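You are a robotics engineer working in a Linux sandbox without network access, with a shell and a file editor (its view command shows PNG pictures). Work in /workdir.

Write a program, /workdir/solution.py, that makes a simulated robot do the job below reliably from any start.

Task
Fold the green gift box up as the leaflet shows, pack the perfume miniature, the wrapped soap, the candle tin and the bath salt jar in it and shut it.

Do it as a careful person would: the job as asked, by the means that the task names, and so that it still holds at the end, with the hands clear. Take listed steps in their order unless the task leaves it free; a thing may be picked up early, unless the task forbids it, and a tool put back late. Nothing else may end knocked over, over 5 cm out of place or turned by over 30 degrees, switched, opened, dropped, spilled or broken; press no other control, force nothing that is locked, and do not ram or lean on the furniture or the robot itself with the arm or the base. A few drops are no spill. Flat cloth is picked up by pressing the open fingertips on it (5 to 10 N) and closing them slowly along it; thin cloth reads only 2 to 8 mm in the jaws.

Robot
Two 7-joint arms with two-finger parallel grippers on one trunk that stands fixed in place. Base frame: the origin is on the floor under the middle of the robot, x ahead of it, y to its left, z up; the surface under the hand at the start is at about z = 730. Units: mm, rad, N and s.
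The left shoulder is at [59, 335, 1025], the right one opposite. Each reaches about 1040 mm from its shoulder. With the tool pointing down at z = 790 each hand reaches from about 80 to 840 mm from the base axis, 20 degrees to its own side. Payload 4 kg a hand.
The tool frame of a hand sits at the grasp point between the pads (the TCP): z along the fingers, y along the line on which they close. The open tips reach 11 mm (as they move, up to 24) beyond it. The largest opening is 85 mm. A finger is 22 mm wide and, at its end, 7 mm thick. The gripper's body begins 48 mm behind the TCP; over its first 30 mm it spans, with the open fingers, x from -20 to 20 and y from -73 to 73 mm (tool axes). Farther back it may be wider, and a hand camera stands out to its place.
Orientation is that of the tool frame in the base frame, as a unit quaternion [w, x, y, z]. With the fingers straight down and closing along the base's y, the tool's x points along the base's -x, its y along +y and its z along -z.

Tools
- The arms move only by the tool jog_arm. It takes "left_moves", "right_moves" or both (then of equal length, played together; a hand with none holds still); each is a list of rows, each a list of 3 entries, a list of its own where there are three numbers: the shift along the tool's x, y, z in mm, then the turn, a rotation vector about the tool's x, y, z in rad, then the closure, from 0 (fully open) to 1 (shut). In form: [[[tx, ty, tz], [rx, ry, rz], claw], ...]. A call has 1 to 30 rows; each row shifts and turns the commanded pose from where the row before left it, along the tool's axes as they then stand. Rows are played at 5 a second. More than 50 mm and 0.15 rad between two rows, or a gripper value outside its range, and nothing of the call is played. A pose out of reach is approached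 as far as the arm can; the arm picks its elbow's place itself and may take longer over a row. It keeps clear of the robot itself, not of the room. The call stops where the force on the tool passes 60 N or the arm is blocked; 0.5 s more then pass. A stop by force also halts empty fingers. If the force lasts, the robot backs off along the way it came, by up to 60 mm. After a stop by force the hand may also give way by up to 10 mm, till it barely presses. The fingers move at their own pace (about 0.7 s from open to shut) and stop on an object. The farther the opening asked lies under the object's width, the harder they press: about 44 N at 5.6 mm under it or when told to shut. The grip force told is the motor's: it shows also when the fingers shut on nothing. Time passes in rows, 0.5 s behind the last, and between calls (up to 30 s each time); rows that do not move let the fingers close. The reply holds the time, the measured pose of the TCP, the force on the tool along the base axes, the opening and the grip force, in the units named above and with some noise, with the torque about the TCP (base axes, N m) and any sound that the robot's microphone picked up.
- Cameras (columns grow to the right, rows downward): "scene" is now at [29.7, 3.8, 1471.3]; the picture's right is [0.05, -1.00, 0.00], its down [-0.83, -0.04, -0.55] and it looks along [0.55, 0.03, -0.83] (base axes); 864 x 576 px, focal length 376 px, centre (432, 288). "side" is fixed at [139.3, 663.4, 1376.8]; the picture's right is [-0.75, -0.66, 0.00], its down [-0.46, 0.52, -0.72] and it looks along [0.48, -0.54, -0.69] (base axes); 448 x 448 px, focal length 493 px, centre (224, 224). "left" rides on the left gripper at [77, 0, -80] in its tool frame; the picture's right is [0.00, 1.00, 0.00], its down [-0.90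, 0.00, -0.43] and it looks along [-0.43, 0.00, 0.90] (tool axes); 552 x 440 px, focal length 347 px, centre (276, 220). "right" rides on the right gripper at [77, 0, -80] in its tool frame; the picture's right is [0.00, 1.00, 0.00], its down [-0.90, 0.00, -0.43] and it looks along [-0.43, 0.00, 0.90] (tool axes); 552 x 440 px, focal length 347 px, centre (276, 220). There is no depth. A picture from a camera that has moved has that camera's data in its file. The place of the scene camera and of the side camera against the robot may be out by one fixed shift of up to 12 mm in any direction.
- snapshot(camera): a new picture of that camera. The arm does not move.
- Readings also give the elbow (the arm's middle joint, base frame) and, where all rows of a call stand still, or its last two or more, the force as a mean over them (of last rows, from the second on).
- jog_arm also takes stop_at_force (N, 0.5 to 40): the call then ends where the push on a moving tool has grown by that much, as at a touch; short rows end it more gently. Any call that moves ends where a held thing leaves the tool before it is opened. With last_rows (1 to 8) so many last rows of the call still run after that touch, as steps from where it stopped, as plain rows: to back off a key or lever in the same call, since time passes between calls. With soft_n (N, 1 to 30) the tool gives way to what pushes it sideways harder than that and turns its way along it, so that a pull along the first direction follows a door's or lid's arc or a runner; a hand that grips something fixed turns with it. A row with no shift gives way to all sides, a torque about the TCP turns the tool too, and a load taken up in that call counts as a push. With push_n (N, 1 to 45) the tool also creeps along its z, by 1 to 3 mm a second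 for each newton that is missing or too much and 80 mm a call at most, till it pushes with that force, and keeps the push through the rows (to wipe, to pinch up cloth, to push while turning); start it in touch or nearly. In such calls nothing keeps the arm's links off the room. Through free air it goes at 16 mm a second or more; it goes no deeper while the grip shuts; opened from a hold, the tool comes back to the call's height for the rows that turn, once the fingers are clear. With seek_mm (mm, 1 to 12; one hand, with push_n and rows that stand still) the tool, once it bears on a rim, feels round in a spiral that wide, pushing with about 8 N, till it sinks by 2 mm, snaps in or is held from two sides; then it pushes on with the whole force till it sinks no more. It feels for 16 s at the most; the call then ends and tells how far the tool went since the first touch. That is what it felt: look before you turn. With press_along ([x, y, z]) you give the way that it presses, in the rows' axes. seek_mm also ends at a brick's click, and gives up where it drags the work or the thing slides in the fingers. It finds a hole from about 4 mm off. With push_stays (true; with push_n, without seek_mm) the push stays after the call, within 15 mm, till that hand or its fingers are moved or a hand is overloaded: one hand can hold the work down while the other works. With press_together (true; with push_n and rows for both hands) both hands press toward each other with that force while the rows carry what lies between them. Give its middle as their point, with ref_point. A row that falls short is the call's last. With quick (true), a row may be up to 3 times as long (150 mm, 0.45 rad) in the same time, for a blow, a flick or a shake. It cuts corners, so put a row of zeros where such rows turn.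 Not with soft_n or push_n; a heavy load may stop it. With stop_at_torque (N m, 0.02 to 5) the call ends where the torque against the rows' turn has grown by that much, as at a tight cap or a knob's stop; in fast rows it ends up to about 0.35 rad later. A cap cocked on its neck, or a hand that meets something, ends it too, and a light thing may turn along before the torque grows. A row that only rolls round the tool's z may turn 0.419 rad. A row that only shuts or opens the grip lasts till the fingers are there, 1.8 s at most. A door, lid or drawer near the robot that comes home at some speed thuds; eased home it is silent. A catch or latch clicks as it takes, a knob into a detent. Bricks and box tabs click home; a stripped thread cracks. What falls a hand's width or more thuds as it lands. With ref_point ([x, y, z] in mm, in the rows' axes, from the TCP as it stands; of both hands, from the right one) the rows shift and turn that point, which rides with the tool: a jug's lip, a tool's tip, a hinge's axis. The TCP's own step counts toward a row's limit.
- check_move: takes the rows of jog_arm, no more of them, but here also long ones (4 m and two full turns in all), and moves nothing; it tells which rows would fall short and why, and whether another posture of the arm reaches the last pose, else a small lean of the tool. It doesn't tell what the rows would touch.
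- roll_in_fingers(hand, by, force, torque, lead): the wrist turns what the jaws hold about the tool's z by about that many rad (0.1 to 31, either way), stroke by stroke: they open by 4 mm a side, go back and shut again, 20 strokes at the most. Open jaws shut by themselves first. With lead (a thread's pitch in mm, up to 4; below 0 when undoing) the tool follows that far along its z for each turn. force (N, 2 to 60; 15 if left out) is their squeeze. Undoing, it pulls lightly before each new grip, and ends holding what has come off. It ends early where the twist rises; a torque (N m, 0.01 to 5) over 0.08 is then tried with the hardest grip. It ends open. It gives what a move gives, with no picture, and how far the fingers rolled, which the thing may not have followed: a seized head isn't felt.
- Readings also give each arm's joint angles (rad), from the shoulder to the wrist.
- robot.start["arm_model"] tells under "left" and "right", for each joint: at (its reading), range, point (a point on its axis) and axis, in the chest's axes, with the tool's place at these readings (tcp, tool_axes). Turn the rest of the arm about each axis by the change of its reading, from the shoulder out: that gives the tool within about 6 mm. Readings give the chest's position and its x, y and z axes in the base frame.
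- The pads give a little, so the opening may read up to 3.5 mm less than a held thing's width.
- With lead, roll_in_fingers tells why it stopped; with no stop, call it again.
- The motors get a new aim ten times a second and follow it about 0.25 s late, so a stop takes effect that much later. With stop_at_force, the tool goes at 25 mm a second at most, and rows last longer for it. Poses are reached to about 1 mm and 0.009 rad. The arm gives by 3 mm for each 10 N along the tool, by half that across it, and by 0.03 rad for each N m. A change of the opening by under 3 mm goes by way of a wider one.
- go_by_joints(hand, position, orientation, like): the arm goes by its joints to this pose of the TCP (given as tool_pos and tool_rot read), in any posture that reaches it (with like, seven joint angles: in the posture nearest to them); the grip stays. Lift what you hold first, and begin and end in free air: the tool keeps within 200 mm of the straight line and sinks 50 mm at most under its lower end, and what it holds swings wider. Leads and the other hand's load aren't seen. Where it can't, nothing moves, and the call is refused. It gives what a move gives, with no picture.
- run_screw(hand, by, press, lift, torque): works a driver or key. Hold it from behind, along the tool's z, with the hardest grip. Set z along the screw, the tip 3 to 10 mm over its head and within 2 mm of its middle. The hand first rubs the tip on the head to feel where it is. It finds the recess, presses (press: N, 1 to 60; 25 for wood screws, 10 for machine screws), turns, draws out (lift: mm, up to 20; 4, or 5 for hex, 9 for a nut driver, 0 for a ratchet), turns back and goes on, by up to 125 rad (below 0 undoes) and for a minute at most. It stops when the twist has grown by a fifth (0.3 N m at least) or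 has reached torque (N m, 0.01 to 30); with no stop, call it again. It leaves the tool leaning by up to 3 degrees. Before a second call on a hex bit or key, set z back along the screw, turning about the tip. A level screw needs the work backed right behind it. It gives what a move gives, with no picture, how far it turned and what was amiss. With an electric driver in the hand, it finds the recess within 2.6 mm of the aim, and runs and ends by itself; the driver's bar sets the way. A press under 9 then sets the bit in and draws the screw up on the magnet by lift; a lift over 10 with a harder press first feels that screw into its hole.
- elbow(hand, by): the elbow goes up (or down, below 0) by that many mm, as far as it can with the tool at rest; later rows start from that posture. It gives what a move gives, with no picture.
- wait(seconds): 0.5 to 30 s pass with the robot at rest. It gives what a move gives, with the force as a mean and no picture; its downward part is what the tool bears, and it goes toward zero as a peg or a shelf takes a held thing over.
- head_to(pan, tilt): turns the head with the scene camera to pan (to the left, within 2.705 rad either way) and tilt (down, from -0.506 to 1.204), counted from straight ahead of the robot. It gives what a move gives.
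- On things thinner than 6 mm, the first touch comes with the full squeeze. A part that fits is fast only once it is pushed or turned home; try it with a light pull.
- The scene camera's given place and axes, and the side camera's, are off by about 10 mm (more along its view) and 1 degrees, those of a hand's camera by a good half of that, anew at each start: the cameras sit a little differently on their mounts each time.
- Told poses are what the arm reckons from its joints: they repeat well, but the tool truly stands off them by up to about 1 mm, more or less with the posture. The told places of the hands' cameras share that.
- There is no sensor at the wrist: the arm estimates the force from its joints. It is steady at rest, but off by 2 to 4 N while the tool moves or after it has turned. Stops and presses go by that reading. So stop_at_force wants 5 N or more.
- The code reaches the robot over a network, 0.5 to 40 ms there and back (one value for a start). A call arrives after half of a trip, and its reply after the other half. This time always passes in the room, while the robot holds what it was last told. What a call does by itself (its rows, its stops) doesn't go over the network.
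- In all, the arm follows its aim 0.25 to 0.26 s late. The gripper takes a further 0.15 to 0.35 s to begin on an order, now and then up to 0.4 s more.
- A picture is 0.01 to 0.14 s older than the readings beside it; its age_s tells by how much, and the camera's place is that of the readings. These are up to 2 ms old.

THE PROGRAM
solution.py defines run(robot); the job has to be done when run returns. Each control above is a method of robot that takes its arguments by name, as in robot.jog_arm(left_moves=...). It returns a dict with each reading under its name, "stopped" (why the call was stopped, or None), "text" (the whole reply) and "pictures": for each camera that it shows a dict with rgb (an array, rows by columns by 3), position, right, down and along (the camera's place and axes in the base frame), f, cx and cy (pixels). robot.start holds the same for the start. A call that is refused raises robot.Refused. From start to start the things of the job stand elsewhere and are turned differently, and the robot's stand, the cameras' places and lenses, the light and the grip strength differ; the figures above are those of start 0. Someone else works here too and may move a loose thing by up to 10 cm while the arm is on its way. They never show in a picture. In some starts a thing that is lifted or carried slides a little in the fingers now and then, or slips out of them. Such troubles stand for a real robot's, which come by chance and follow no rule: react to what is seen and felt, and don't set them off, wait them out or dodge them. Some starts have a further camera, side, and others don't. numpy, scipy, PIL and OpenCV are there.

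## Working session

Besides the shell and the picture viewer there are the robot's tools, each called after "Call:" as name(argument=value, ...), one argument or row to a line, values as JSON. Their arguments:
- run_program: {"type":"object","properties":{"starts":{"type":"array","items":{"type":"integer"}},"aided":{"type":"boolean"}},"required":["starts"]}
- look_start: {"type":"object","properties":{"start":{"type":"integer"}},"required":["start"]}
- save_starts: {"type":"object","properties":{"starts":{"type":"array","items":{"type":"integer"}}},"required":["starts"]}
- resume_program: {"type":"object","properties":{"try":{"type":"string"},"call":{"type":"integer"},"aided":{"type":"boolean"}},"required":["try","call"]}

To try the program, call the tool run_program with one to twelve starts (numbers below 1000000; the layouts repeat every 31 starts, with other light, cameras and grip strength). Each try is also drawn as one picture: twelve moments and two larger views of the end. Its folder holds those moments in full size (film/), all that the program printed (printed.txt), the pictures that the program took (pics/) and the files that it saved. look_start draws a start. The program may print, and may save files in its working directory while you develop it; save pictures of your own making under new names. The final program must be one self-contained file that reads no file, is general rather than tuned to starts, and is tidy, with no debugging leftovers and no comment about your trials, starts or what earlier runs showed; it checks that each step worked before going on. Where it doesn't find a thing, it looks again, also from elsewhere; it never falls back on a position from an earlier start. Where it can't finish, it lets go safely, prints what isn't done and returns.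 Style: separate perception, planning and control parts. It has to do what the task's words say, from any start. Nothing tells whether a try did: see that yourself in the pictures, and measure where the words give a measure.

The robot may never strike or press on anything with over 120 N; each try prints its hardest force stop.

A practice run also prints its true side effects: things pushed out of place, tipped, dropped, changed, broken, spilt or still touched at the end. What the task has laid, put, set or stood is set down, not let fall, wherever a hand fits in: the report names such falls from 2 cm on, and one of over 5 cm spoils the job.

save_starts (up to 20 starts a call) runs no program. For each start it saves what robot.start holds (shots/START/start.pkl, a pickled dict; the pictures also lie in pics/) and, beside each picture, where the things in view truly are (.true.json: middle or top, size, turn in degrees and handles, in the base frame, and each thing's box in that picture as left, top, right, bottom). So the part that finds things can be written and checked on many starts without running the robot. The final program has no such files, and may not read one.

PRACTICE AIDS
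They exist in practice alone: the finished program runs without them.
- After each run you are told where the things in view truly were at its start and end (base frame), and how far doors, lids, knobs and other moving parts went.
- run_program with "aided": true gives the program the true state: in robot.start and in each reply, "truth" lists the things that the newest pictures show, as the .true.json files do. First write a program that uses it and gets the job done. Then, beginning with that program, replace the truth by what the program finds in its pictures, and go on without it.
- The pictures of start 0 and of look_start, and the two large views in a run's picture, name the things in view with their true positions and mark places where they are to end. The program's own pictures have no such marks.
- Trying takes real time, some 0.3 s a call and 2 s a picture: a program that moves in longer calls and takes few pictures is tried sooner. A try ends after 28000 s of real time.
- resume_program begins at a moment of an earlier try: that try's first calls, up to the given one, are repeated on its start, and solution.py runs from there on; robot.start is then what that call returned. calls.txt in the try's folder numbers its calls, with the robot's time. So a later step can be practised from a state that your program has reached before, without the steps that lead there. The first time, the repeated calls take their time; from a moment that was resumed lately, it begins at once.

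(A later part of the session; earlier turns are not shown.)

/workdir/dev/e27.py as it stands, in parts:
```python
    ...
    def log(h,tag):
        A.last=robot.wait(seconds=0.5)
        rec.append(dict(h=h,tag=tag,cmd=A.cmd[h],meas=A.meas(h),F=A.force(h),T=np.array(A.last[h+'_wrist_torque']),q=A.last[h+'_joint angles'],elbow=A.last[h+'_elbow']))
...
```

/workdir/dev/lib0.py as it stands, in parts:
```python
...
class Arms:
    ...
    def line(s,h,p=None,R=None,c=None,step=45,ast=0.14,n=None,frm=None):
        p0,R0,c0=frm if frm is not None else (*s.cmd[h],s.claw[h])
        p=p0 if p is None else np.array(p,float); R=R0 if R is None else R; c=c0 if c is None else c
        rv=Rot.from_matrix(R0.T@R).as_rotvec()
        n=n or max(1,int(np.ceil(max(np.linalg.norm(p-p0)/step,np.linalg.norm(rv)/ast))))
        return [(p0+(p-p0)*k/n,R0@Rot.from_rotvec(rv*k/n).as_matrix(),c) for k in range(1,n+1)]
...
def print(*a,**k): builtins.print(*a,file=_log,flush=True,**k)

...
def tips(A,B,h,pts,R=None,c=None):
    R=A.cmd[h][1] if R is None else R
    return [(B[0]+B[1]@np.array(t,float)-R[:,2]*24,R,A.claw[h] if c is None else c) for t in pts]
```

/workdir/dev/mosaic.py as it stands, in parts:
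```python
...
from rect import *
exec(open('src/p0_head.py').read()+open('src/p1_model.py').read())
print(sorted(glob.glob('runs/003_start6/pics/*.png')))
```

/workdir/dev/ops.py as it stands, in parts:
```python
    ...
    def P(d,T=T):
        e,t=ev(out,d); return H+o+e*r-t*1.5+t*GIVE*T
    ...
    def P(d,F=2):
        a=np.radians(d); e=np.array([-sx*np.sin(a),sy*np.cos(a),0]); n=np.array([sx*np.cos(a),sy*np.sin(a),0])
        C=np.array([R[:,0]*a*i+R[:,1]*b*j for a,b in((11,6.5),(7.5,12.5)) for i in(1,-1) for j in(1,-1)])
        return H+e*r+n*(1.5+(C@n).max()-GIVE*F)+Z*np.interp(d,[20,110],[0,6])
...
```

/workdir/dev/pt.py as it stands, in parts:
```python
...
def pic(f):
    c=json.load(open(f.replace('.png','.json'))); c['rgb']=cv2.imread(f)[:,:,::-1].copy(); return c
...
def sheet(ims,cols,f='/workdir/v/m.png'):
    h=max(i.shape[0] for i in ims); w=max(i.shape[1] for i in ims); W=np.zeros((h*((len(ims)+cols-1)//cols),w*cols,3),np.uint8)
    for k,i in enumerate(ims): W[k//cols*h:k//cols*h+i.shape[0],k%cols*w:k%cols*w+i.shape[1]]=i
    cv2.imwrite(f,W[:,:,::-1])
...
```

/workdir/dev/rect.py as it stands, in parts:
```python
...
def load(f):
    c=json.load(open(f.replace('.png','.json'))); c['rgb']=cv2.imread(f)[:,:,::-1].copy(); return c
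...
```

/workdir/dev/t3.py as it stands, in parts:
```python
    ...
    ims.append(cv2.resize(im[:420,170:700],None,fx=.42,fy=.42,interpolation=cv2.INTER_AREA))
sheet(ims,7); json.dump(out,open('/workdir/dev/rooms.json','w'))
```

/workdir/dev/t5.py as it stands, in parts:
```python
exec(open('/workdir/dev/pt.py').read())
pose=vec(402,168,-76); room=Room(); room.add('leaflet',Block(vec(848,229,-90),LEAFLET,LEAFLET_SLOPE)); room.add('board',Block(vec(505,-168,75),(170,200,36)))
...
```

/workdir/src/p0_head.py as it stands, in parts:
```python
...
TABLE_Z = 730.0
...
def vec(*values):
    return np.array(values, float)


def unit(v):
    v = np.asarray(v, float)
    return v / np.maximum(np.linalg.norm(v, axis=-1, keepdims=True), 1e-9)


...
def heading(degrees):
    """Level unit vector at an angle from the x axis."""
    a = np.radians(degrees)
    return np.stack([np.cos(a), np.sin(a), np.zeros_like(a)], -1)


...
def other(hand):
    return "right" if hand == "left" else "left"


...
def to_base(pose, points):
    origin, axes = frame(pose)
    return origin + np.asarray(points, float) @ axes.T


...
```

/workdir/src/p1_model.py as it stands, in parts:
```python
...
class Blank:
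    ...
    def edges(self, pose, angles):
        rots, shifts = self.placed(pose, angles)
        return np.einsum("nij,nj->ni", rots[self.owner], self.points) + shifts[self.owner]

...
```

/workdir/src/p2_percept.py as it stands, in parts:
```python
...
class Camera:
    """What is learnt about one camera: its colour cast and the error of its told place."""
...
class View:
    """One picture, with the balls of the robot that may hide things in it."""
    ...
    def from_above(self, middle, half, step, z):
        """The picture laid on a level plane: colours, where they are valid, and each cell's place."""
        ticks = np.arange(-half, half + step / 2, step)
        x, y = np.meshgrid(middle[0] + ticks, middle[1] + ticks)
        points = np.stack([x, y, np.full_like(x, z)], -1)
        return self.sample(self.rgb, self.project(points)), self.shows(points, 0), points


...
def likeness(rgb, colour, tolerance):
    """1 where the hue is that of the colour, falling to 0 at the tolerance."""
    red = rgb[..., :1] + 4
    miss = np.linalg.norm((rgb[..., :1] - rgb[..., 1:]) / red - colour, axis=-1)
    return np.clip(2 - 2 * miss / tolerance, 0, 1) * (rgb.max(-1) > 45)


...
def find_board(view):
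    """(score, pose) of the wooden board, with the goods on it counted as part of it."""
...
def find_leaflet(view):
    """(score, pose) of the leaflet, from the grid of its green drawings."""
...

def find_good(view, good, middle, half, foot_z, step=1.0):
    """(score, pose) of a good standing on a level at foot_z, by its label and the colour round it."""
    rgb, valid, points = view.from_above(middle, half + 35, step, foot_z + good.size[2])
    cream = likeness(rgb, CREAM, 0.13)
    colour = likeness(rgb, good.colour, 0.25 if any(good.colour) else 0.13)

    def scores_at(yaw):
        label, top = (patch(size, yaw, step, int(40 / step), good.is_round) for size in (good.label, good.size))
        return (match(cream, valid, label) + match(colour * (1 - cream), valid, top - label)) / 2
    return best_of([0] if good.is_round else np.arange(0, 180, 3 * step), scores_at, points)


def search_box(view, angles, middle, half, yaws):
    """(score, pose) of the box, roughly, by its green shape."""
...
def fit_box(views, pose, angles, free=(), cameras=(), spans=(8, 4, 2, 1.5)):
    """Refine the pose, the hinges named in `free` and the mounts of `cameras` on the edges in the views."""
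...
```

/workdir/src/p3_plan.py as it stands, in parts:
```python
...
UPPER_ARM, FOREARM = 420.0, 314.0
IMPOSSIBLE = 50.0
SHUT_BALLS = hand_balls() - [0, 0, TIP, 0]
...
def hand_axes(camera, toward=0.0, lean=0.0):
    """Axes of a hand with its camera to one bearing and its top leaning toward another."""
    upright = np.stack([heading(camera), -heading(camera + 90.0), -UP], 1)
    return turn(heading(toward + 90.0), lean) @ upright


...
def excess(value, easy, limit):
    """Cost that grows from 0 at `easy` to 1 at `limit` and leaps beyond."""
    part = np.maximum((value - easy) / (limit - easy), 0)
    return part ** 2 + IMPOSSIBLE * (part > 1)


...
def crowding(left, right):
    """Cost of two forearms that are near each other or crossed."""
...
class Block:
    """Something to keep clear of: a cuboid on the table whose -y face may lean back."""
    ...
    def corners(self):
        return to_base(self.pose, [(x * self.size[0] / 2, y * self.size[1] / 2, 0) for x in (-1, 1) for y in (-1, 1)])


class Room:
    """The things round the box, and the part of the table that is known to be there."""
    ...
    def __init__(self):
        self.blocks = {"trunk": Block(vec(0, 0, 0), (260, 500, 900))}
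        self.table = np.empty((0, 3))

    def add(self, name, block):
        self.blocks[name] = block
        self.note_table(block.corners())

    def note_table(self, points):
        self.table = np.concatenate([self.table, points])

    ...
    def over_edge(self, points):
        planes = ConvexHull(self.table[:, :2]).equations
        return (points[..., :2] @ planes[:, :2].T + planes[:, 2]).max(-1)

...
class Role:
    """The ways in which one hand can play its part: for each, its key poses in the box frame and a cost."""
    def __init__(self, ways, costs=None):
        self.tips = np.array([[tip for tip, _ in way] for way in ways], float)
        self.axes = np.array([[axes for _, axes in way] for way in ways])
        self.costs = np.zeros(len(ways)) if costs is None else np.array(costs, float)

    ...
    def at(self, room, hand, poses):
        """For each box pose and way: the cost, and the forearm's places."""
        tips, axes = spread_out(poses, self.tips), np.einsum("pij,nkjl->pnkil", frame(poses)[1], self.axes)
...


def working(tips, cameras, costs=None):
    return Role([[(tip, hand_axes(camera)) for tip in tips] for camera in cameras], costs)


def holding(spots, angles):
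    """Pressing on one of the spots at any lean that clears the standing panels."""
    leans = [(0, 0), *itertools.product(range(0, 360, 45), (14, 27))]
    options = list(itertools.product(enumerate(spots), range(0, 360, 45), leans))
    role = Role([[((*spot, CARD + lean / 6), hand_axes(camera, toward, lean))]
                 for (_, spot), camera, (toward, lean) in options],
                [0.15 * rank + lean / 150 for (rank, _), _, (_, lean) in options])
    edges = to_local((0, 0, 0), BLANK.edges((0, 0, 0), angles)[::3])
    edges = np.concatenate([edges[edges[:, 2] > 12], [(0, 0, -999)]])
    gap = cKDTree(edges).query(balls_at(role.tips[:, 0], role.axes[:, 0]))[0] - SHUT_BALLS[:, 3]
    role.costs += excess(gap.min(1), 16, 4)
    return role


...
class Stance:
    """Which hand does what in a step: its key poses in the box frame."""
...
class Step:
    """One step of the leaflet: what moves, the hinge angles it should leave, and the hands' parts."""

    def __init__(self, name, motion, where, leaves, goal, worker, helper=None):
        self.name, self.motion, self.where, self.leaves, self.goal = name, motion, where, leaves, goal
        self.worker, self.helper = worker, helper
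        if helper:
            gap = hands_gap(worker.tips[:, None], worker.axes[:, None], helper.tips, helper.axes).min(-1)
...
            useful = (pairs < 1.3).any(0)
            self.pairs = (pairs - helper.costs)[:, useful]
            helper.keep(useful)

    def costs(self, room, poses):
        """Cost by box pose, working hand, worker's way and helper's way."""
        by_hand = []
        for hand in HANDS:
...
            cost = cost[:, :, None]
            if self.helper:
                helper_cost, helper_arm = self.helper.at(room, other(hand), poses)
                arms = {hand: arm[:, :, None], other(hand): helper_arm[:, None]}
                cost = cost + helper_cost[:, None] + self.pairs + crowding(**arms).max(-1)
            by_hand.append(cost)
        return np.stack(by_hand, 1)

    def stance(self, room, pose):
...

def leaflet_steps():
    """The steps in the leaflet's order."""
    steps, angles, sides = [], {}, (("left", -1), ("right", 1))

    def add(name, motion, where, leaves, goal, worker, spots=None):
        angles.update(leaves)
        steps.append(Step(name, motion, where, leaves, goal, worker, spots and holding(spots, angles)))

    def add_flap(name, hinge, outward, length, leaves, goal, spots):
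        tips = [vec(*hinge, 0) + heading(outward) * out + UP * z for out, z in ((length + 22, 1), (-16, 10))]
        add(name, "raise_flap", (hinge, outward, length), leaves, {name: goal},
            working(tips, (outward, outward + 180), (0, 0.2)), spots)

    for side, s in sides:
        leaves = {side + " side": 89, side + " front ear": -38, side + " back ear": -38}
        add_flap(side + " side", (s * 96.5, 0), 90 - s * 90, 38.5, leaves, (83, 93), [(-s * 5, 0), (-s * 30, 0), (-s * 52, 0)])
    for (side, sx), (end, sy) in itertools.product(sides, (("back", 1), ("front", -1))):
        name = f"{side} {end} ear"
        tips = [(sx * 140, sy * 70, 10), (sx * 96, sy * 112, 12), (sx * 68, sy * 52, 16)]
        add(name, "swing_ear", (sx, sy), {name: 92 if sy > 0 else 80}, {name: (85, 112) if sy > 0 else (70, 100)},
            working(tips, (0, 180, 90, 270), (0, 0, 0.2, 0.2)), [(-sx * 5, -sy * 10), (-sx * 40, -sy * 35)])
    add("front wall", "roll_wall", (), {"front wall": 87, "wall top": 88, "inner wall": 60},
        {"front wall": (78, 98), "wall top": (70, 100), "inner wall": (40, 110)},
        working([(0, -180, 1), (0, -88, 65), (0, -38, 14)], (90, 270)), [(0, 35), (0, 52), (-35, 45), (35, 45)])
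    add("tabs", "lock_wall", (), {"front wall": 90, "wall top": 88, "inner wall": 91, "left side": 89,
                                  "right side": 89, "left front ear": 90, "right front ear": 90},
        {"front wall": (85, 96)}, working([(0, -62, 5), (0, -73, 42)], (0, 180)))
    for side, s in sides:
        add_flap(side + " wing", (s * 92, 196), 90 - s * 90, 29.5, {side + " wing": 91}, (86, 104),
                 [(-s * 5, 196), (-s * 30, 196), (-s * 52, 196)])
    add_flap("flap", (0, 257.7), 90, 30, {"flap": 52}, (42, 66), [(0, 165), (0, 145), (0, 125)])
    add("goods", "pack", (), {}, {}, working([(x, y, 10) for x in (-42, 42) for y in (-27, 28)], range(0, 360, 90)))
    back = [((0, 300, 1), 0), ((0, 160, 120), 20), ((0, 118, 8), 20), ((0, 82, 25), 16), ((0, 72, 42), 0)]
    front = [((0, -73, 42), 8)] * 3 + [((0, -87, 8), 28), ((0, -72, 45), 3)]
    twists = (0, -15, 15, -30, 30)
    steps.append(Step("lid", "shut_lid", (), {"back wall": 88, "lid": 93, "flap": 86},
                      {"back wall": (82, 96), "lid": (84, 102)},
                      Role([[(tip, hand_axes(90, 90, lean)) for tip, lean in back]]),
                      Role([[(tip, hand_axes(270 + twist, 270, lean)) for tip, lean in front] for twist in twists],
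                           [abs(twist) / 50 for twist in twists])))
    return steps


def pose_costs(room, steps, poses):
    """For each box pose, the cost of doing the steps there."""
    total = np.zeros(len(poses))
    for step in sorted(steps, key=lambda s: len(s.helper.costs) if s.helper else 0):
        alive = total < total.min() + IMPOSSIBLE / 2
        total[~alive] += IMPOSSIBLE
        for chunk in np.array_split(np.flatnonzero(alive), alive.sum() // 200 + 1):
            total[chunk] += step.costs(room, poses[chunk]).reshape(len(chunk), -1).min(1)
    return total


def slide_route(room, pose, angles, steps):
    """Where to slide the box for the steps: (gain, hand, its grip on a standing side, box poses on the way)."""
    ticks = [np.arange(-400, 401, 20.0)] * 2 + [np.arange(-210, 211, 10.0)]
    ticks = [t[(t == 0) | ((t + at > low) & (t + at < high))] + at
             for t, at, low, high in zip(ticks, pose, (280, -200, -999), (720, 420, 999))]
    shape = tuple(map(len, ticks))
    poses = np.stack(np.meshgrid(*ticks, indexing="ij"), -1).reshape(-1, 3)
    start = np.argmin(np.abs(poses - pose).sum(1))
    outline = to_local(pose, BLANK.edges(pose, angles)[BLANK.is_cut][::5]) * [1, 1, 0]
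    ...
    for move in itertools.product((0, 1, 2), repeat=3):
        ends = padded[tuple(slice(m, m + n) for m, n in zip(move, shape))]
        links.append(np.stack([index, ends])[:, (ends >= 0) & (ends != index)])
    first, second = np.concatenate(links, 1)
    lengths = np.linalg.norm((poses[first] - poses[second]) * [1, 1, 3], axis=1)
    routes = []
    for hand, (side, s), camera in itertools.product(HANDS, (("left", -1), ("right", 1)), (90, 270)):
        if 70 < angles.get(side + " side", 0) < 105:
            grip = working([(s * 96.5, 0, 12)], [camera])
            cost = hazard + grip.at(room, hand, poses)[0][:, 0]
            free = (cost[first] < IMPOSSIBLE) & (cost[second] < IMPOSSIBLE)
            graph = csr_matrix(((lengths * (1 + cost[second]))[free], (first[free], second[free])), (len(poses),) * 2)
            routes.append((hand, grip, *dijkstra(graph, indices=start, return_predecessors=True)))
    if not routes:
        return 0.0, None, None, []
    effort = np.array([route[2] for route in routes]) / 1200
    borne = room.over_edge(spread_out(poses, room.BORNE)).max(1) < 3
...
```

```bash
cd /workdir && python3 - <<'E'
s=open('src/p3_plan.py').read()
a=s.index('def pose_costs'); b=s.index('def slide_route')
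s=s[:a]+'''def due(steps):
    """The steps that may come next: those of the first one's picture in the leaflet."""
    return [step for step in steps if step.picture == steps[0].picture]


def pose_costs(room, steps, poses):
    """For each box pose, the cost of going on there; steps that need the box moved again count as AWKWARD."""
    total, alive = np.zeros(len(poses)), np.ones(len(poses), bool)
    for number, (_, group) in enumerate(itertools.groupby(steps, lambda step: step.picture)):
        group = list(group)
        costs = np.full((len(group), len(poses)), AWKWARD)
        for first in range(0, alive.sum(), 200):
            chunk = np.flatnonzero(alive)[first:first + 200]
            costs[:, chunk] = [step.costs(room, poses[chunk]).min((1, 2, 3)) for step in group]
        total += np.minimum(costs, AWKWARD).sum(0) + (number == 0) * costs.min(0)
        alive &= costs.max(0) < AWKWARD
    return total


'''+s[b:]
s=s.replace("IMPOSSIBLE = 50.0","AWKWARD, IMPOSSIBLE = 1.7, 50.0")
s=s.replace("def __init__(self, name, motion, where,","def __init__(self, picture, name, motion, where,").replace("        self.worker, self.helper = worker, helper","        self.picture, self.worker, self.helper = picture, worker, helper")
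s=s.replace("def add(name, motion, where,","def add(picture, name, motion, where,").replace("steps.append(Step(name,","steps.append(Step(picture, name,")
s=s.replace("def add_flap(name,","def add_flap(picture, name,").replace('add(name, "raise_flap"','add(picture, name, "raise_flap"')
s=s.replace('add_flap(side + " side"','add_flap(2, side + " side"').replace('add(name, "swing_ear"','add(3, name, "swing_ear"').replace('add("front wall"','add(4, "front wall"').replace('add("tabs"','add(5, "tabs"').replace('add_flap(side + " wing"','add_flap(6, side + " wing"').replace('add_flap("flap"','add_flap(6, "flap"').replace('add("goods"','add(6.5, "goods"').replace('Step("lid"','Step(7, "lid"')
open('src/p3_plan.py','w').write(s)
E
cat > dev/t4.py <<'E'
exec(open('/workdir/dev/pt.py').read())
R=json.load(open('/workdir/dev/rooms.json')); t=time.time(); S=leaflet_steps()
ims=[]
for s in (map(int,sys.argv[1:]) if len(sys.argv)>1 else range(31)):
    T=R[str(s)]; room=Room(); pose=np.array(T['box'],float); t=time.time()
    room.add('board',Block(np.array(T['board']),(170,200,36))); room.add('leaflet',Block(np.array(T['leaflet']),LEAFLET,LEAFLET_SLOPE)); room.note_table(to_base(pose,room.BORNE))
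    todo=list(S); ang={}; line='%2d %s'%(s,pose.astype(int).tolist()); P=[(pose,{})]
    while todo:
        pick=lambda:min(((x.stance(room,pose),x) for x in due(todo)),key=lambda z:z[0].cost)
        st,x=pick()
        if st.cost>1.0 and ang:
            gain,hand,grip,way=slide_route(room,pose,ang,todo)
            if gain>0.7: pose=way[-1]; line+=' >%s%s'%(hand[0],pose.astype(int).tolist()); st,x=pick(); P.append((pose,dict(ang)))
        line+=' %s%.1f'%(st.worker[0],st.cost)+('(%s)'%x.name if st.cost>2 else ''); todo.remove(x); ang.update(x.leaves)
    print(line.replace(', ',','),'%.0fs'%(time.time()-t),flush=True)
    im=np.full((225,250,3),255,np.uint8); px=lambda p:np.stack([(650-p[...,1])/5,(1200-p[...,0])/5],-1).astype(np.int32)
    for b in room.blocks.values(): cv2.fillPoly(im,[px(b.corners()[[0,1,3,2]])],(150,120,90))
    cv2.polylines(im,[px(room.table[ConvexHull(room.table[:,:2]).vertices])],True,(200,200,200))
    for (p,a),col in zip(P,[(255,0,0),(0,170,0),(0,0,255),(0,0,0),(255,0,255),(0,200,200)]):
        for q in px(BLANK.edges(p,a)[BLANK.is_cut]): cv2.circle(im,tuple(q),0,col)
    cv2.putText(im,str(s),(2,14),0,.5,(0,0,0)); ims.append(im)
sheet(ims,7)
E
python3 dev/t4.py
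```

```text
 0 [542,140,79] l0.2 >l[482,160,-101] l0.3 l0.2 r0.4 r0.7 >l[422,120,-61] r0.2 >r[442,160,-91] r0.6 r0.0 l0.4 >l[542,100,-11] l0.4 l0.7 l0.0 l0.7 7s
 1 [487,192,47] l0.3 r0.7 l0.2 r0.3 r0.3 l0.4 >l[487,272,177] l0.5 l0.1 r0.4 l0.4 >l[527,72,-3] l0.3 l0.0 l0.5 3s
 2 [658,52,102] l0.4 r0.7 r0.2 l0.5 l0.9 >l[518,-8,252] l0.2 r1.2 l0.0 r0.5 >r[638,-108,382] l0.5 l0.7 r0.2 >r[638,-108,342] l1.0 4s
 3 [609,97,-39] l1.2 >l[629,97,-99] r0.5 l0.2 r0.4 >l[609,97,-119] r0.6 >l[609,57,-99] l1.0 r1.5 l0.0 >l[689,17,-9] l1.0 >l[609,57,-49] l52.0(left wing) >l[609,97,-119] r52.3(right wing) l0.0 >l[689,17,-9] l1.0 9s
 4 [428,234,-113] l0.6 >l[588,194,-233] l0.6 l0.3 r0.6 >l[488,254,-183] l0.2 r0.3 l0.5 l0.1 r0.4 l0.5 r0.5 l0.3 r0.8 5s
 5 [359,200,-92] r0.9 l52.1(left side) r0.5 r0.5 l0.7 r54.9(left front ear) r61.9(front wall) r0.0 l0.3 r0.7 >l[579,140,88] r0.3 l0.0 >r[399,80,-52] l1.6 4s
 6 [395,207,-26] l0.5 r0.6 l0.2 r0.2 r0.3 >r[475,307,-176] l0.8 l0.5 l0.2 l0.3 r0.4 r0.9 l0.5 >l[515,227,-356] l0.4 2s
 7 [610,54,-125] l0.4 >l[610,-6,-105] r0.3 l0.2 r0.4 r0.4 >l[570,-46,-105] l1.2 >r[630,14,-165] l0.5 l0.0 r0.7 >r[550,-26,-125] r0.9 >r[650,-166,15] l0.7 r0.2 >r[630,-6,-175] r0.1 6s
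 8 [600,75,-109] l0.2 r0.7 l0.2 r0.7 r0.7 >l[600,55,-99] l0.9 r1.4 l0.0 r53.1(right wing) l53.2(left wing) >l[660,-85,-49] l56.4(flap) r0.5 >r[700,-85,31] l108.4(lid) 6s
 9 [568,151,-90] l0.2 r0.4 l0.2 r0.3 l0.4 >l[628,-9,20] l1.2 r0.6 r0.1 l0.4 l0.5 >l[568,-29,0] r0.8 r0.1 l0.4 3s
10 [514,169,-16] l0.5 r0.6 r0.2 l0.3 r0.8 >l[554,269,174] l1.7 l0.3 l0.0 r0.5 l0.6 >l[554,69,-6] l0.4 l0.0 l0.5 2s
11 [513,201,-7] l0.4 r0.6 l0.1 r0.2 >l[533,301,-177] l0.9 >l[553,301,-187] l1.1 l0.4 l0.0 r0.4 l0.4 r0.5 l0.1 >l[633,41,-357] l0.2 5s
12 [619,81,-37] l1.2 >l[619,61,-77] r0.4 r0.2 l0.3 l0.4 >l[659,141,-217] r1.1 l1.5 l0.2 r0.5 r1.0 >l[619,41,-187] r0.3 l0.4 r0.1 4s
13 [645,67,-10] r0.9 >l[585,127,-140] r1.4 l0.2 r0.4 l0.5 >l[645,27,0] l0.4 r0.6 r0.2 l0.7 >r[645,-53,30] l0.3 >r[545,47,-60] l0.8 l0.0 >l[625,27,-10] l0.1 6s
14 [582,-10,-111] l0.3 r0.4 l0.1 r0.3 r0.6 >l[622,-150,-1] l0.5 r0.3 r0.0 l0.3 r0.8 >r[642,-150,39] l0.5 r0.2 >r[602,-10,-171] r0.1 3s
15 [449,257,-65] r0.6 >r[489,217,-155] l0.2 l0.3 r0.3 l0.4 r0.9 >l[529,257,-185] l0.4 l0.0 r0.4 r0.4 l0.6 l0.1 >l[549,137,-355] l0.2 7s
16 [611,226,-41] l1.1 >l[571,126,-101] r0.5 l0.4 r0.4 l0.4 r0.9 >l[671,226,-191] l0.8 l0.0 r0.5 r0.8 >l[711,186,-241] r0.3 l1.0 >l[611,66,-371] l0.5 6s
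17 [625,83,-148] r1.4 >l[605,43,-138] l0.8 l0.2 r0.4 l0.7 >l[625,-117,-18] l0.4 r0.7 r0.0 l0.7 >r[665,-97,22] l0.9 >r[625,-137,-8] r1.0 r0.1 l0.8 4s
18 [613,75,-128] l0.5 >l[573,-45,-78] r0.2 r0.2 l0.3 l0.4 r0.6 >l[633,35,-198] l0.5 l0.1 r0.4 r0.9 l1.1 l0.6 r0.4 4s
19 [603,121,-31] l1.5 >l[543,21,-91] r0.2 l0.2 l0.2 r0.3 r0.5 >l[623,141,-201] l0.5 l0.0 r0.6 r0.6 r0.6 l0.0 >l[603,1,-371] l0.1 5s
20 [616,8,-25] r1.1 >l[616,-32,-85] r0.3 l0.2 r0.5 >l[596,-52,-85] r0.6 l0.9 >r[676,108,-205] l1.0 l0.3 r0.8 r0.9 r1.1 l0.7 >l[676,88,-185] r1.0 5s
21 [603,-65,-56] r0.3 l0.9 r0.2 l0.4 l0.5 >r[643,-45,-166] r0.4 l0.8 l0.1 r0.8 >l[703,-25,-236] r0.3 >r[543,-125,-116] r1.1 r0.0 >r[603,-85,-166] r0.3 4s
22 [383,244,-58] r0.4 >r[483,244,-158] l0.2 l0.3 l0.3 r0.4 >l[543,224,-228] l0.3 l0.5 l0.0 l0.4 r0.7 l0.9 l0.1 >l[543,164,-358] l0.2 8s
23 [401,235,4] l0.3 r0.7 r0.2 l0.3 >l[541,235,134] l0.4 r0.7 l0.5 l0.0 l0.4 r0.6 l1.0 l0.1 >l[561,135,14] l0.3 4s
24 [626,190,-21] l52.2(right side) >l[586,150,-121] l0.2 l0.2 r0.4 r0.6 l0.8 >l[666,270,-191] l1.0 l0.0 r0.7 r0.8 >l[706,230,-221] r1.1 l0.8 >l[626,90,-371] l0.5 6s
25 [523,9,-81] l0.2 r0.3 l0.2 r0.3 l0.4 >l[503,-11,-101] r0.8 r1.0 l0.0 r0.6 >r[623,-131,-1] l0.3 r0.8 r0.1 l0.7 2s
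26 [436,199,41] l0.4 r0.7 l0.3 r0.3 r0.3 l0.6 r0.7 l0.1 >r[356,159,-89] l0.3 l0.3 r0.4 r0.0 >l[536,99,1] l0.5 5s
27 [458,185,-18] r0.4 l0.4 l0.1 r0.2 r0.3 l52.4(left back ear) >l[538,325,162] l0.4 l0.0 r0.5 l0.7 >l[518,125,-8] l0.4 l0.0 l0.7 3s
28 [552,28,-107] l0.3 r0.4 l0.2 r0.3 l0.6 r52.6(right front ear) r1.3 l0.0 r1.1 l52.4(left wing) >r[692,-32,73] r0.6 >r[652,-112,43] r0.4 l166.4(lid) 7s
29 [502,196,-57] r0.6 l1.1 r0.1 l0.3 l0.5 r0.8 l2.6(front wall) r0.0 >l[562,56,3] l0.4 l1.0 r1.5 l0.0 l0.2 4s
30 [513,194,-35] l0.7 >r[533,194,-155] l0.2 l0.2 r0.3 l0.6 r1.0 l0.8 l0.1 r0.5 >l[593,34,15] l0.3 r1.0 l0.2 l0.2 4s
```

```bash
cd /workdir && python3 - <<'E'
s=open('src/p3_plan.py').read()
a=s.index('def working('); b=s.index('def holding(')
s=s[:a]+'''def working(tips, options):
    """Passing the tips with one attitude. An option is (camera, toward, lean, shift of the tips, cost)."""
    return Role([[(np.add(tip, shift), hand_axes(*attitude)) for tip in tips] for *attitude, shift, _ in options],
                [option[-1] for option in options])


def upright(tips, cameras):
    return working(tips, [(camera, 0, 0, 0, 0) for camera in cameras])


def edge_on(tips, outward, play):
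    """Pushing at a card's edge: the hand may turn or lean along the edge, and shift along it."""
    attitudes = [(0, 0, 0), (-30, 0, 0.3), (30, 0, 0.3), (0, -14, 0.4), (0, 14, 0.4)]
    return working(tips, [(outward + side + twist, outward + 90, lean, heading(outward + 90) * shift,
                           cost + abs(shift) / 200) for side in (0, 180) for twist, lean, cost in attitudes
                          for shift in {0, -play, play}])


'''+s[b:]
a=s.index('    def costs(self, room, poses)'); b=s.index('def leaflet_steps')
s=s[:a]+'''    def choices(self, room, poses):
        """The likeliest choices at each box pose: costs, and for each the hand, its way and the helper's way."""
        costs, choices, rows = [], [], np.arange(len(poses))[:, None]
        for number, hand in enumerate(HANDS):
            cost, arm = self.worker.at(room, hand, poses)
            way = helper_way = np.indices(cost.shape)[1]
            if self.helper:
                helper_cost, helper_arm = self.helper.at(room, other(hand), poses)
                cost = (cost[:, :, None] + helper_cost[:, None] + self.pairs).reshape(len(poses), -1)
                best = np.argpartition(cost, min(80, cost.shape[1] - 1))[:, :80]
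                way, helper_way = np.unravel_index(best, self.pairs.shape)
                arms = {hand: arm[rows, way], other(hand): helper_arm[rows, helper_way]}
                cost = cost[rows, best] + crowding(**arms).max(-1)
            costs.append(cost)
            choices.append(np.stack([np.full_like(way, number), way, helper_way], -1))
        return np.concatenate(costs, 1), np.concatenate(choices, 1)

    def stance(self, room, pose):
        costs, choices = self.choices(room, pose[None])
        hand, way, helper_way = choices[0, np.argmin(costs)]
        keys = {HANDS[hand]: list(zip(self.worker.tips[way], self.worker.axes[way]))}
        if self.helper:
            keys[HANDS[1 - hand]] = list(zip(self.helper.tips[helper_way], self.helper.axes[helper_way]))
        return Stance(costs.min(), HANDS[hand], keys)


'''+s[b:]
s=s.replace("step.costs(room, poses[chunk]).min((1, 2, 3))","step.choices(room, poses[chunk])[0].min(1)")
s=s.replace('''            pairs = excess(gap, 38, 8) + helper.costs
''','''            aside = np.abs(np.cross(unit(worker.tips[:, 0] - worker.tips[:, -1])[:, None],
                                    worker.tips[:, None, 0] - helper.tips[:, 0])[..., 2])
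            pairs = excess(gap, 38, 8) + helper.costs + (motion == "raise_flap") * excess(aside, 0, 60)
''')
s=s.replace("working(tips, (outward, outward + 180), (0, 0.2)), spots)","edge_on(tips, outward, 30), spots)")
s=s.replace("working(tips, (0, 180, 90, 270), (0, 0, 0.2, 0.2))","working(tips, ear_options)")
s=s.replace('''    for (side, sx), (end, sy)''','''    ear_options = [(camera, toward, lean, 0, lean / 40 + camera % 180 / 600) for camera in range(0, 360, 90)
                   for toward, lean in ((0, 0), (0, 12), (90, 12), (180, 12), (270, 12))]
    for (side, sx), (end, sy)''')
s=s.replace("working([(0, -180, 1), (0, -88, 65), (0, -38, 14)], (90, 270))","edge_on([(0, -180, 1), (0, -88, 65), (0, -38, 14)], 270, 0)")
s=s.replace("working([(0, -62, 5), (0, -73, 42)], (0, 180))","upright([(0, -62, 5), (0, -73, 42)], (0, 180))").replace("working([(x, y, 10)","upright([(x, y, 10)").replace("grip = working(","grip = upright(")
open('src/p3_plan.py','w').write(s)
E
sed -i 's/st.cost>1.0 and ang/st.cost>1.4 and ang/' dev/t4.py; python3 dev/t4.py
```

```text
 0 [542,140,79] l0.2 >l[442,140,-71] l0.6 r0.3 l0.4 l0.5 r0.6 r0.7 r0.0 l0.4 l0.8 r1.0 r0.1 l1.2 2s
 1 [487,192,47] l0.3 r0.5 l0.2 r0.3 r0.3 l0.4 r0.7 l0.0 r0.7 l0.8 >r[527,72,-3] l0.3 l0.0 l0.5 1s
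 2 [658,52,102] l0.4 r0.6 r0.2 l0.5 l0.7 >l[518,-8,252] l0.2 l1.0 l0.0 r0.5 l0.9 >l[638,-108,342] l0.7 r0.3 l1.0 2s
 3 [609,97,-39] l0.8 r0.9 l0.3 r0.4 r0.4 l1.1 r1.5 l0.0 >l[609,37,-29] l0.9 l2.0 >l[609,57,-99] r2.1(right wing) l0.1 >l[689,17,-9] l1.0 6s
 4 [428,234,-113] l0.6 r0.7 l0.3 r0.3 r0.3 l0.6 r0.7 r0.3 l0.3 r0.8 l1.2 l0.7 >l[588,134,-3] l0.4 1s
 5 [359,200,-92] r0.5 l0.7 l0.4 r0.5 r0.5 r1.4 r53.2(front wall) r0.0 l0.3 r0.7 >l[579,140,88] r0.3 l0.0 >r[399,80,-52] l1.6 3s
 6 [395,207,-26] l0.5 r0.6 l0.2 r0.2 r0.3 >r[415,127,-46] l0.5 r1.2 r0.0 l0.4 l0.8 l1.1 r0.0 >l[515,207,4] l0.4 3s
 7 [610,54,-125] l0.4 r0.6 l0.2 r0.4 r0.4 l1.0 l1.2 l0.0 >r[650,-166,15] l0.4 r0.7 l1.2 r0.2 >r[630,-6,-175] r0.1 2s
 8 [600,75,-109] l0.2 r0.7 l0.2 r0.4 l0.6 r0.7 r1.3 l0.0 l1.8 r2.0(right wing) >l[660,-85,-49] l53.6(flap) r0.5 >r[700,-85,31] l108.4(lid) 4s
 9 [568,151,-90] l0.2 r0.4 l0.2 r0.3 l0.4 r0.9 r1.3 l0.0 l1.3 >l[568,-29,0] l0.3 l0.6 r0.1 l0.4 2s
10 [514,169,-16] l0.5 r0.6 r0.2 l0.3 r0.5 l0.7 r0.7 l0.0 l0.6 >r[594,69,14] l0.4 r1.2 l0.1 l0.4 1s
11 [513,201,-7] l0.4 r0.6 l0.1 r0.2 l0.7 r1.0 r0.9 l0.0 l0.7 >r[593,81,23] l0.3 r1.0 l0.0 l0.6 3s
12 [619,81,-37] l0.9 r1.0 l0.3 r0.3 r0.4 l1.3 r1.0 l0.0 >l[679,141,133] r0.4 l0.8 r0.9 l0.7 >l[619,41,173] r0.1 3s
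13 [645,67,-10] r0.9 >l[585,127,-150] r0.7 l0.2 r0.3 l0.5 l0.8 l0.7 l0.0 r1.2 r1.4 >l[545,47,-60] l0.8 l0.0 >l[625,27,-10] l0.1 5s
14 [582,-10,-111] l0.3 r0.4 l0.1 r0.3 r0.5 l0.7 l1.1 l0.0 >r[622,-170,9] l0.3 r0.7 l1.3 r0.0 l1.0 1s
15 [449,257,-65] r0.6 l0.7 r0.2 l0.4 l0.4 l1.4 r1.0 r0.1 l1.1 >l[529,17,5] l0.3 r0.6 l0.0 l0.6 4s
16 [611,226,-41] l1.0 >l[571,126,-101] r0.5 l0.4 r0.4 l0.4 r0.5 r1.2 l0.0 l1.1 >l[671,226,-191] r0.5 r0.8 l0.2 >l[631,46,-361] l0.4 7s
17 [625,83,-148] l0.8 r0.9 l0.3 l0.4 r0.5 >l[625,-117,-18] l0.3 r0.7 r0.0 l0.7 l1.3 >l[625,43,-168] l1.3 l0.5 r0.3 2s
18 [613,75,-128] l0.5 r0.7 l0.2 r0.4 r0.5 l1.0 l1.1 l0.0 >l[633,35,-198] r0.4 l0.6 r0.9 l0.6 r0.4 2s
19 [603,121,-31] r0.9 r1.4 r0.3 l0.4 r0.5 l0.8 r1.1 l0.0 l1.4 >l[623,121,-201] r0.5 r0.6 l0.1 r0.9 4s
20 [616,8,-25] l1.0 r1.3 r0.3 l0.4 r0.5 >r[676,108,-205] r0.6 l0.8 l0.3 l0.7 r0.8 r0.8 l0.7 >l[676,88,-185] r1.0 3s
21 [603,-65,-56] r0.3 l0.6 r0.2 l0.4 l0.4 r0.8 r1.3 r0.0 >r[683,-185,44] l0.5 l0.9 r0.9 r0.5 >r[603,-85,-166] r0.3 2s
22 [383,244,-58] r0.4 l1.1 r0.2 l0.4 l0.4 r0.7 >r[523,264,-178] l0.4 l0.0 r0.4 r0.5 l0.7 l0.2 r1.1 3s
23 [401,235,4] l0.3 r0.5 r0.2 l0.3 r0.7 r0.9 r0.8 r0.0 l0.8 l0.9 >r[501,55,-6] r0.6 l0.0 l0.7 3s
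24 [626,190,-21] r1.0 >l[586,150,-111] r0.8 l0.3 r0.4 l0.6 r0.6 r1.0 l0.0 >l[686,290,-211] r0.8 r0.8 r1.0 l0.4 >l[646,70,-361] l0.4 5s
25 [523,9,-81] l0.2 r0.3 l0.2 r0.3 l0.4 >l[503,-11,-101] r0.8 r1.0 l0.0 r0.6 l0.7 >l[583,29,-171] r0.3 l0.2 r0.1 2s
26 [436,199,41] l0.4 r0.5 l0.3 r0.3 r0.3 l0.4 r0.7 l0.1 r0.9 l0.9 >r[536,99,1] l0.4 l0.0 l0.5 3s
27 [458,185,-18] r0.4 l0.4 l0.1 r0.2 r0.3 l0.8 >l[558,325,162] l0.4 l0.0 r0.5 >l[498,125,-8] l0.4 r1.2 l0.1 l0.8 2s
28 [552,28,-107] l0.3 r0.4 l0.2 r0.3 l0.6 r52.6(right front ear) l1.2 l0.0 r1.1 l1.1 >r[652,-112,43] l0.9 r0.4 l166.4(lid) 3s
29 [502,196,-57] r0.6 l0.7 r0.1 l0.3 l0.5 r0.5 r0.9 r0.0 >l[562,56,3] l0.4 r1.0 l1.0 l0.0 l0.2 1s
30 [513,194,-35] r0.6 l0.7 l0.2 r0.3 r0.4 l0.5 r1.2 r0.0 l0.8 >r[593,34,15] l0.3 r0.9 l0.2 l0.2 2s
```

View /workdir/v/m.png

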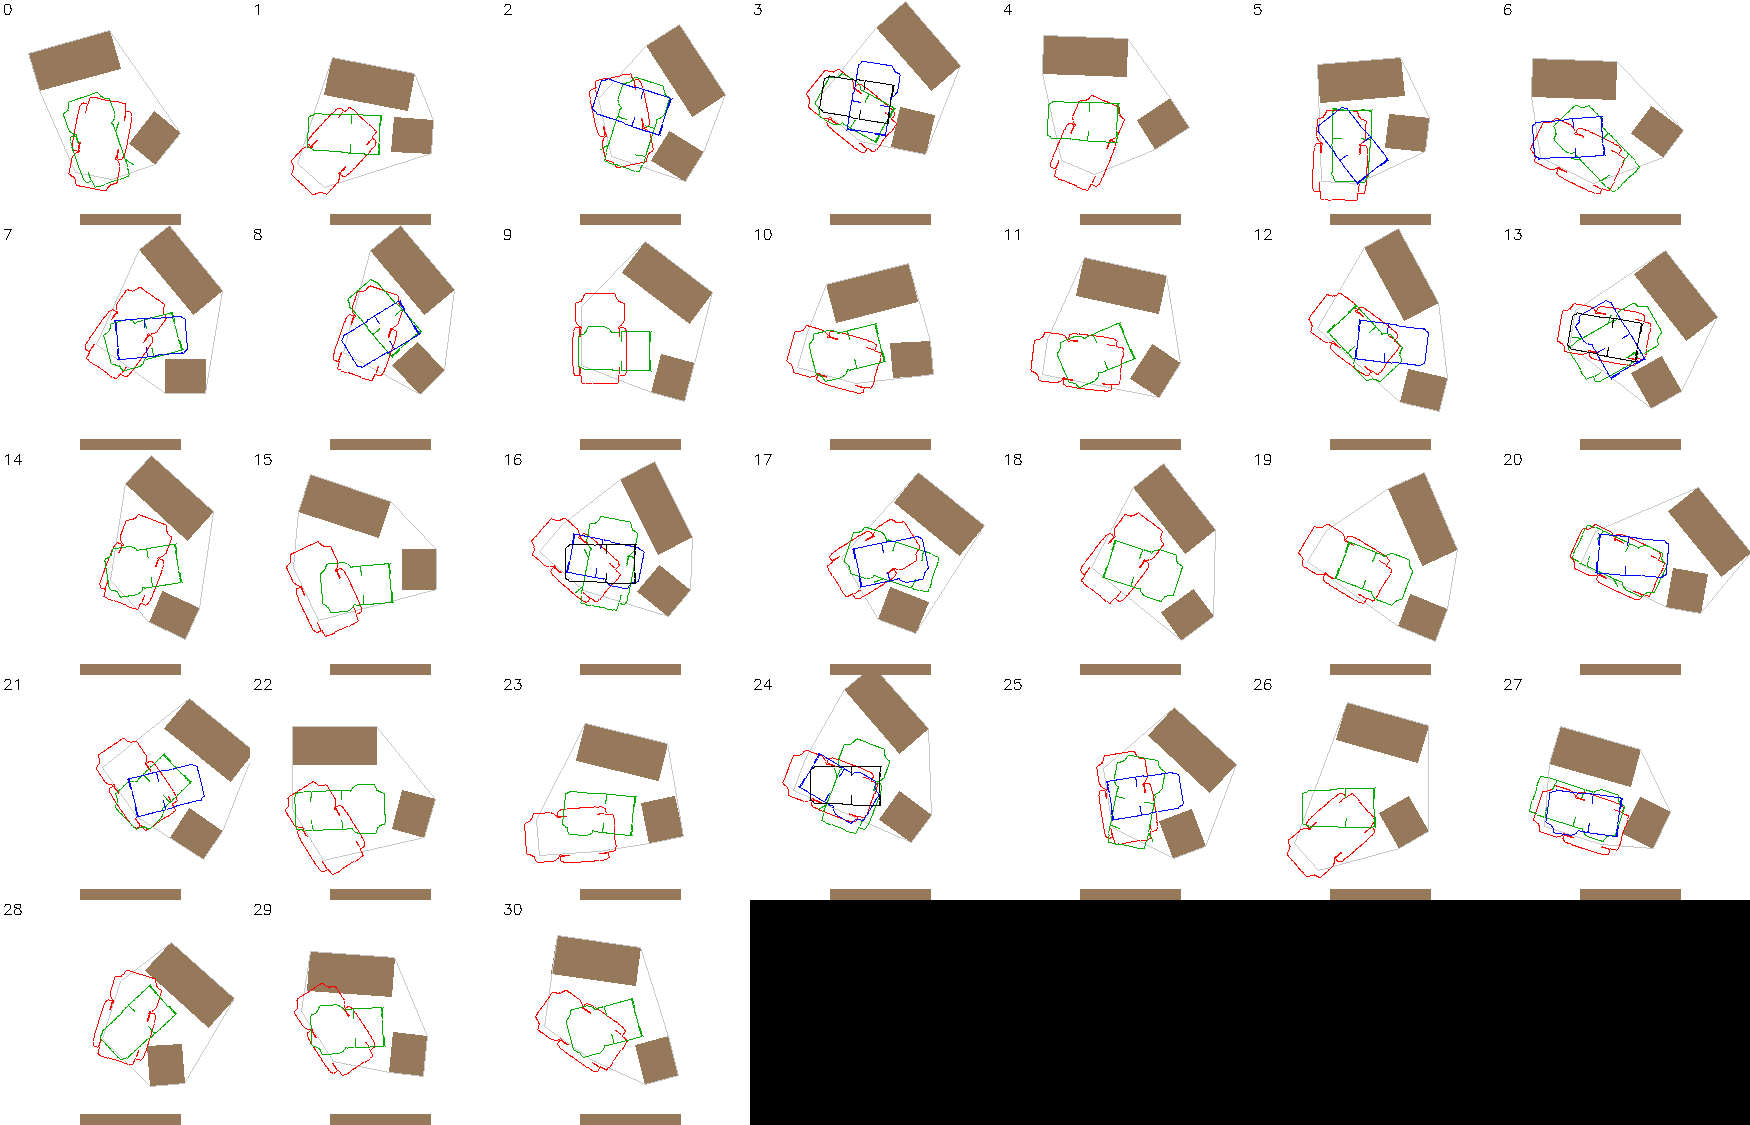

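```bash
cd /workdir && python3 - <<'E'
s=open('src/p2_percept.py').read()
s=s.replace('''def find_good(''','''def find_table(view, seeds):
    """Points of bare table: the even, neutral area that joins the seeds without crossing an edge."""
    step = 4.0
    rgb, valid, points = view.from_above(vec(600, 100), 500, step, TABLE_Z)
    rgb = cv2.medianBlur(np.ascontiguousarray(rgb), 5)
    light = np.log(cv2.GaussianBlur(rgb.mean(-1), (0, 0), 1.0) + 1)
    slope = np.hypot(*np.gradient(light))
    even = valid & (slope < 0.006) & (likeness(rgb, (0, 0), 0.12) > 0.5)
    even = cv2.erode(even.astype(np.uint8), np.ones((3, 3), np.uint8))
    _, labels = cv2.connectedComponents(even, connectivity=4)
    outside = hull_distance(seeds, points)
    inner = (outside < -25) & (even > 0)
    usual = np.median(light[inner])
    chosen = np.isin(labels, labels[inner & (abs(light - usual) < 0.1)]) & (abs(light - usual) < 0.15)
    return points[chosen & (outside < 220)]


def find_good(''')
open('src/p2_percept.py','w').write(s)
s=open('src/p0_head.py').read().rstrip()+'''


def hull_distance(outline, points):
    """How far the points lie outside the convex hull of the outline, seen from above."""
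    planes = ConvexHull(outline[:, :2]).equations
    return (points[..., :2] @ planes[:, :2].T + planes[:, 2]).max(-1)


'''
open('src/p0_head.py','w').write(s)
s=open('src/p3_plan.py').read()
s=s.replace('''        planes = ConvexHull(self.table[:, :2]).equations
        return (points[..., :2] @ planes[:, :2].T + planes[:, 2]).max(-1)''','''        return hull_distance(self.table, points)''')
s=s.replace('''        self.table = np.concatenate([self.table, points])''','''        points = np.concatenate([self.table, points])
        self.table = points[ConvexHull(points[:, :2]).vertices]''')
open('src/p3_plan.py','w').write(s)
E
cat > dev/t6.py <<'E'
exec(open('/workdir/dev/pt.py').read())
R=json.load(open('/workdir/dev/rooms.json')); ims=[]
for s in range(31):
    v=View(Camera('scene'),pic(f'/workdir/shots/{s}/pics/000_scene.png'),[]); T=R[str(s)]; room=Room()
    sc,pose=search_box(v,{},vec(550,80),350,np.arange(-180,180,5)); p,_,o=fit_box([v],pose,{},spans=(15,8,4))
    v.camera.mount=np.r_[v.told_axes.T@np.r_[np.array(T['box'][:2])-p[:2],0],0,0,0]; pose=np.array(T['box'],float)
    l=find_leaflet(v)[1]
    if s not in(4,29): T['leaflet']=l.tolist()
    if s==29: T['leaflet']=[850,145,-98]
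    T['board']=find_board(v)[1].tolist()
    room.add('board',Block(np.array(T['board']),(170,200,36))); room.add('leaflet',Block(np.array(T['leaflet']),LEAFLET,LEAFLET_SLOPE)); room.note_table(to_base(pose,room.BORNE))
    P=find_table(v,room.table); room.note_table(P); T['table']=room.table.tolist()
    im,_,_=v.from_above(vec(600,100),500,4,730); im=np.clip(im,0,255).astype(np.uint8); px=lambda p:((p[:,:2]-[100,-400])/4).round().astype(np.int32)
    q=px(P); im[q[:,1],q[:,0],2]=255; cv2.polylines(im,[px(room.table)],True,(255,0,0)); ims.append(np.ascontiguousarray(im.transpose(1,0,2)[::-1,::-1]))
sheet(ims,7); json.dump(R,open('/workdir/dev/rooms.json','w'))
E
python3 dev/t6.py
```

```text
(no output)
```

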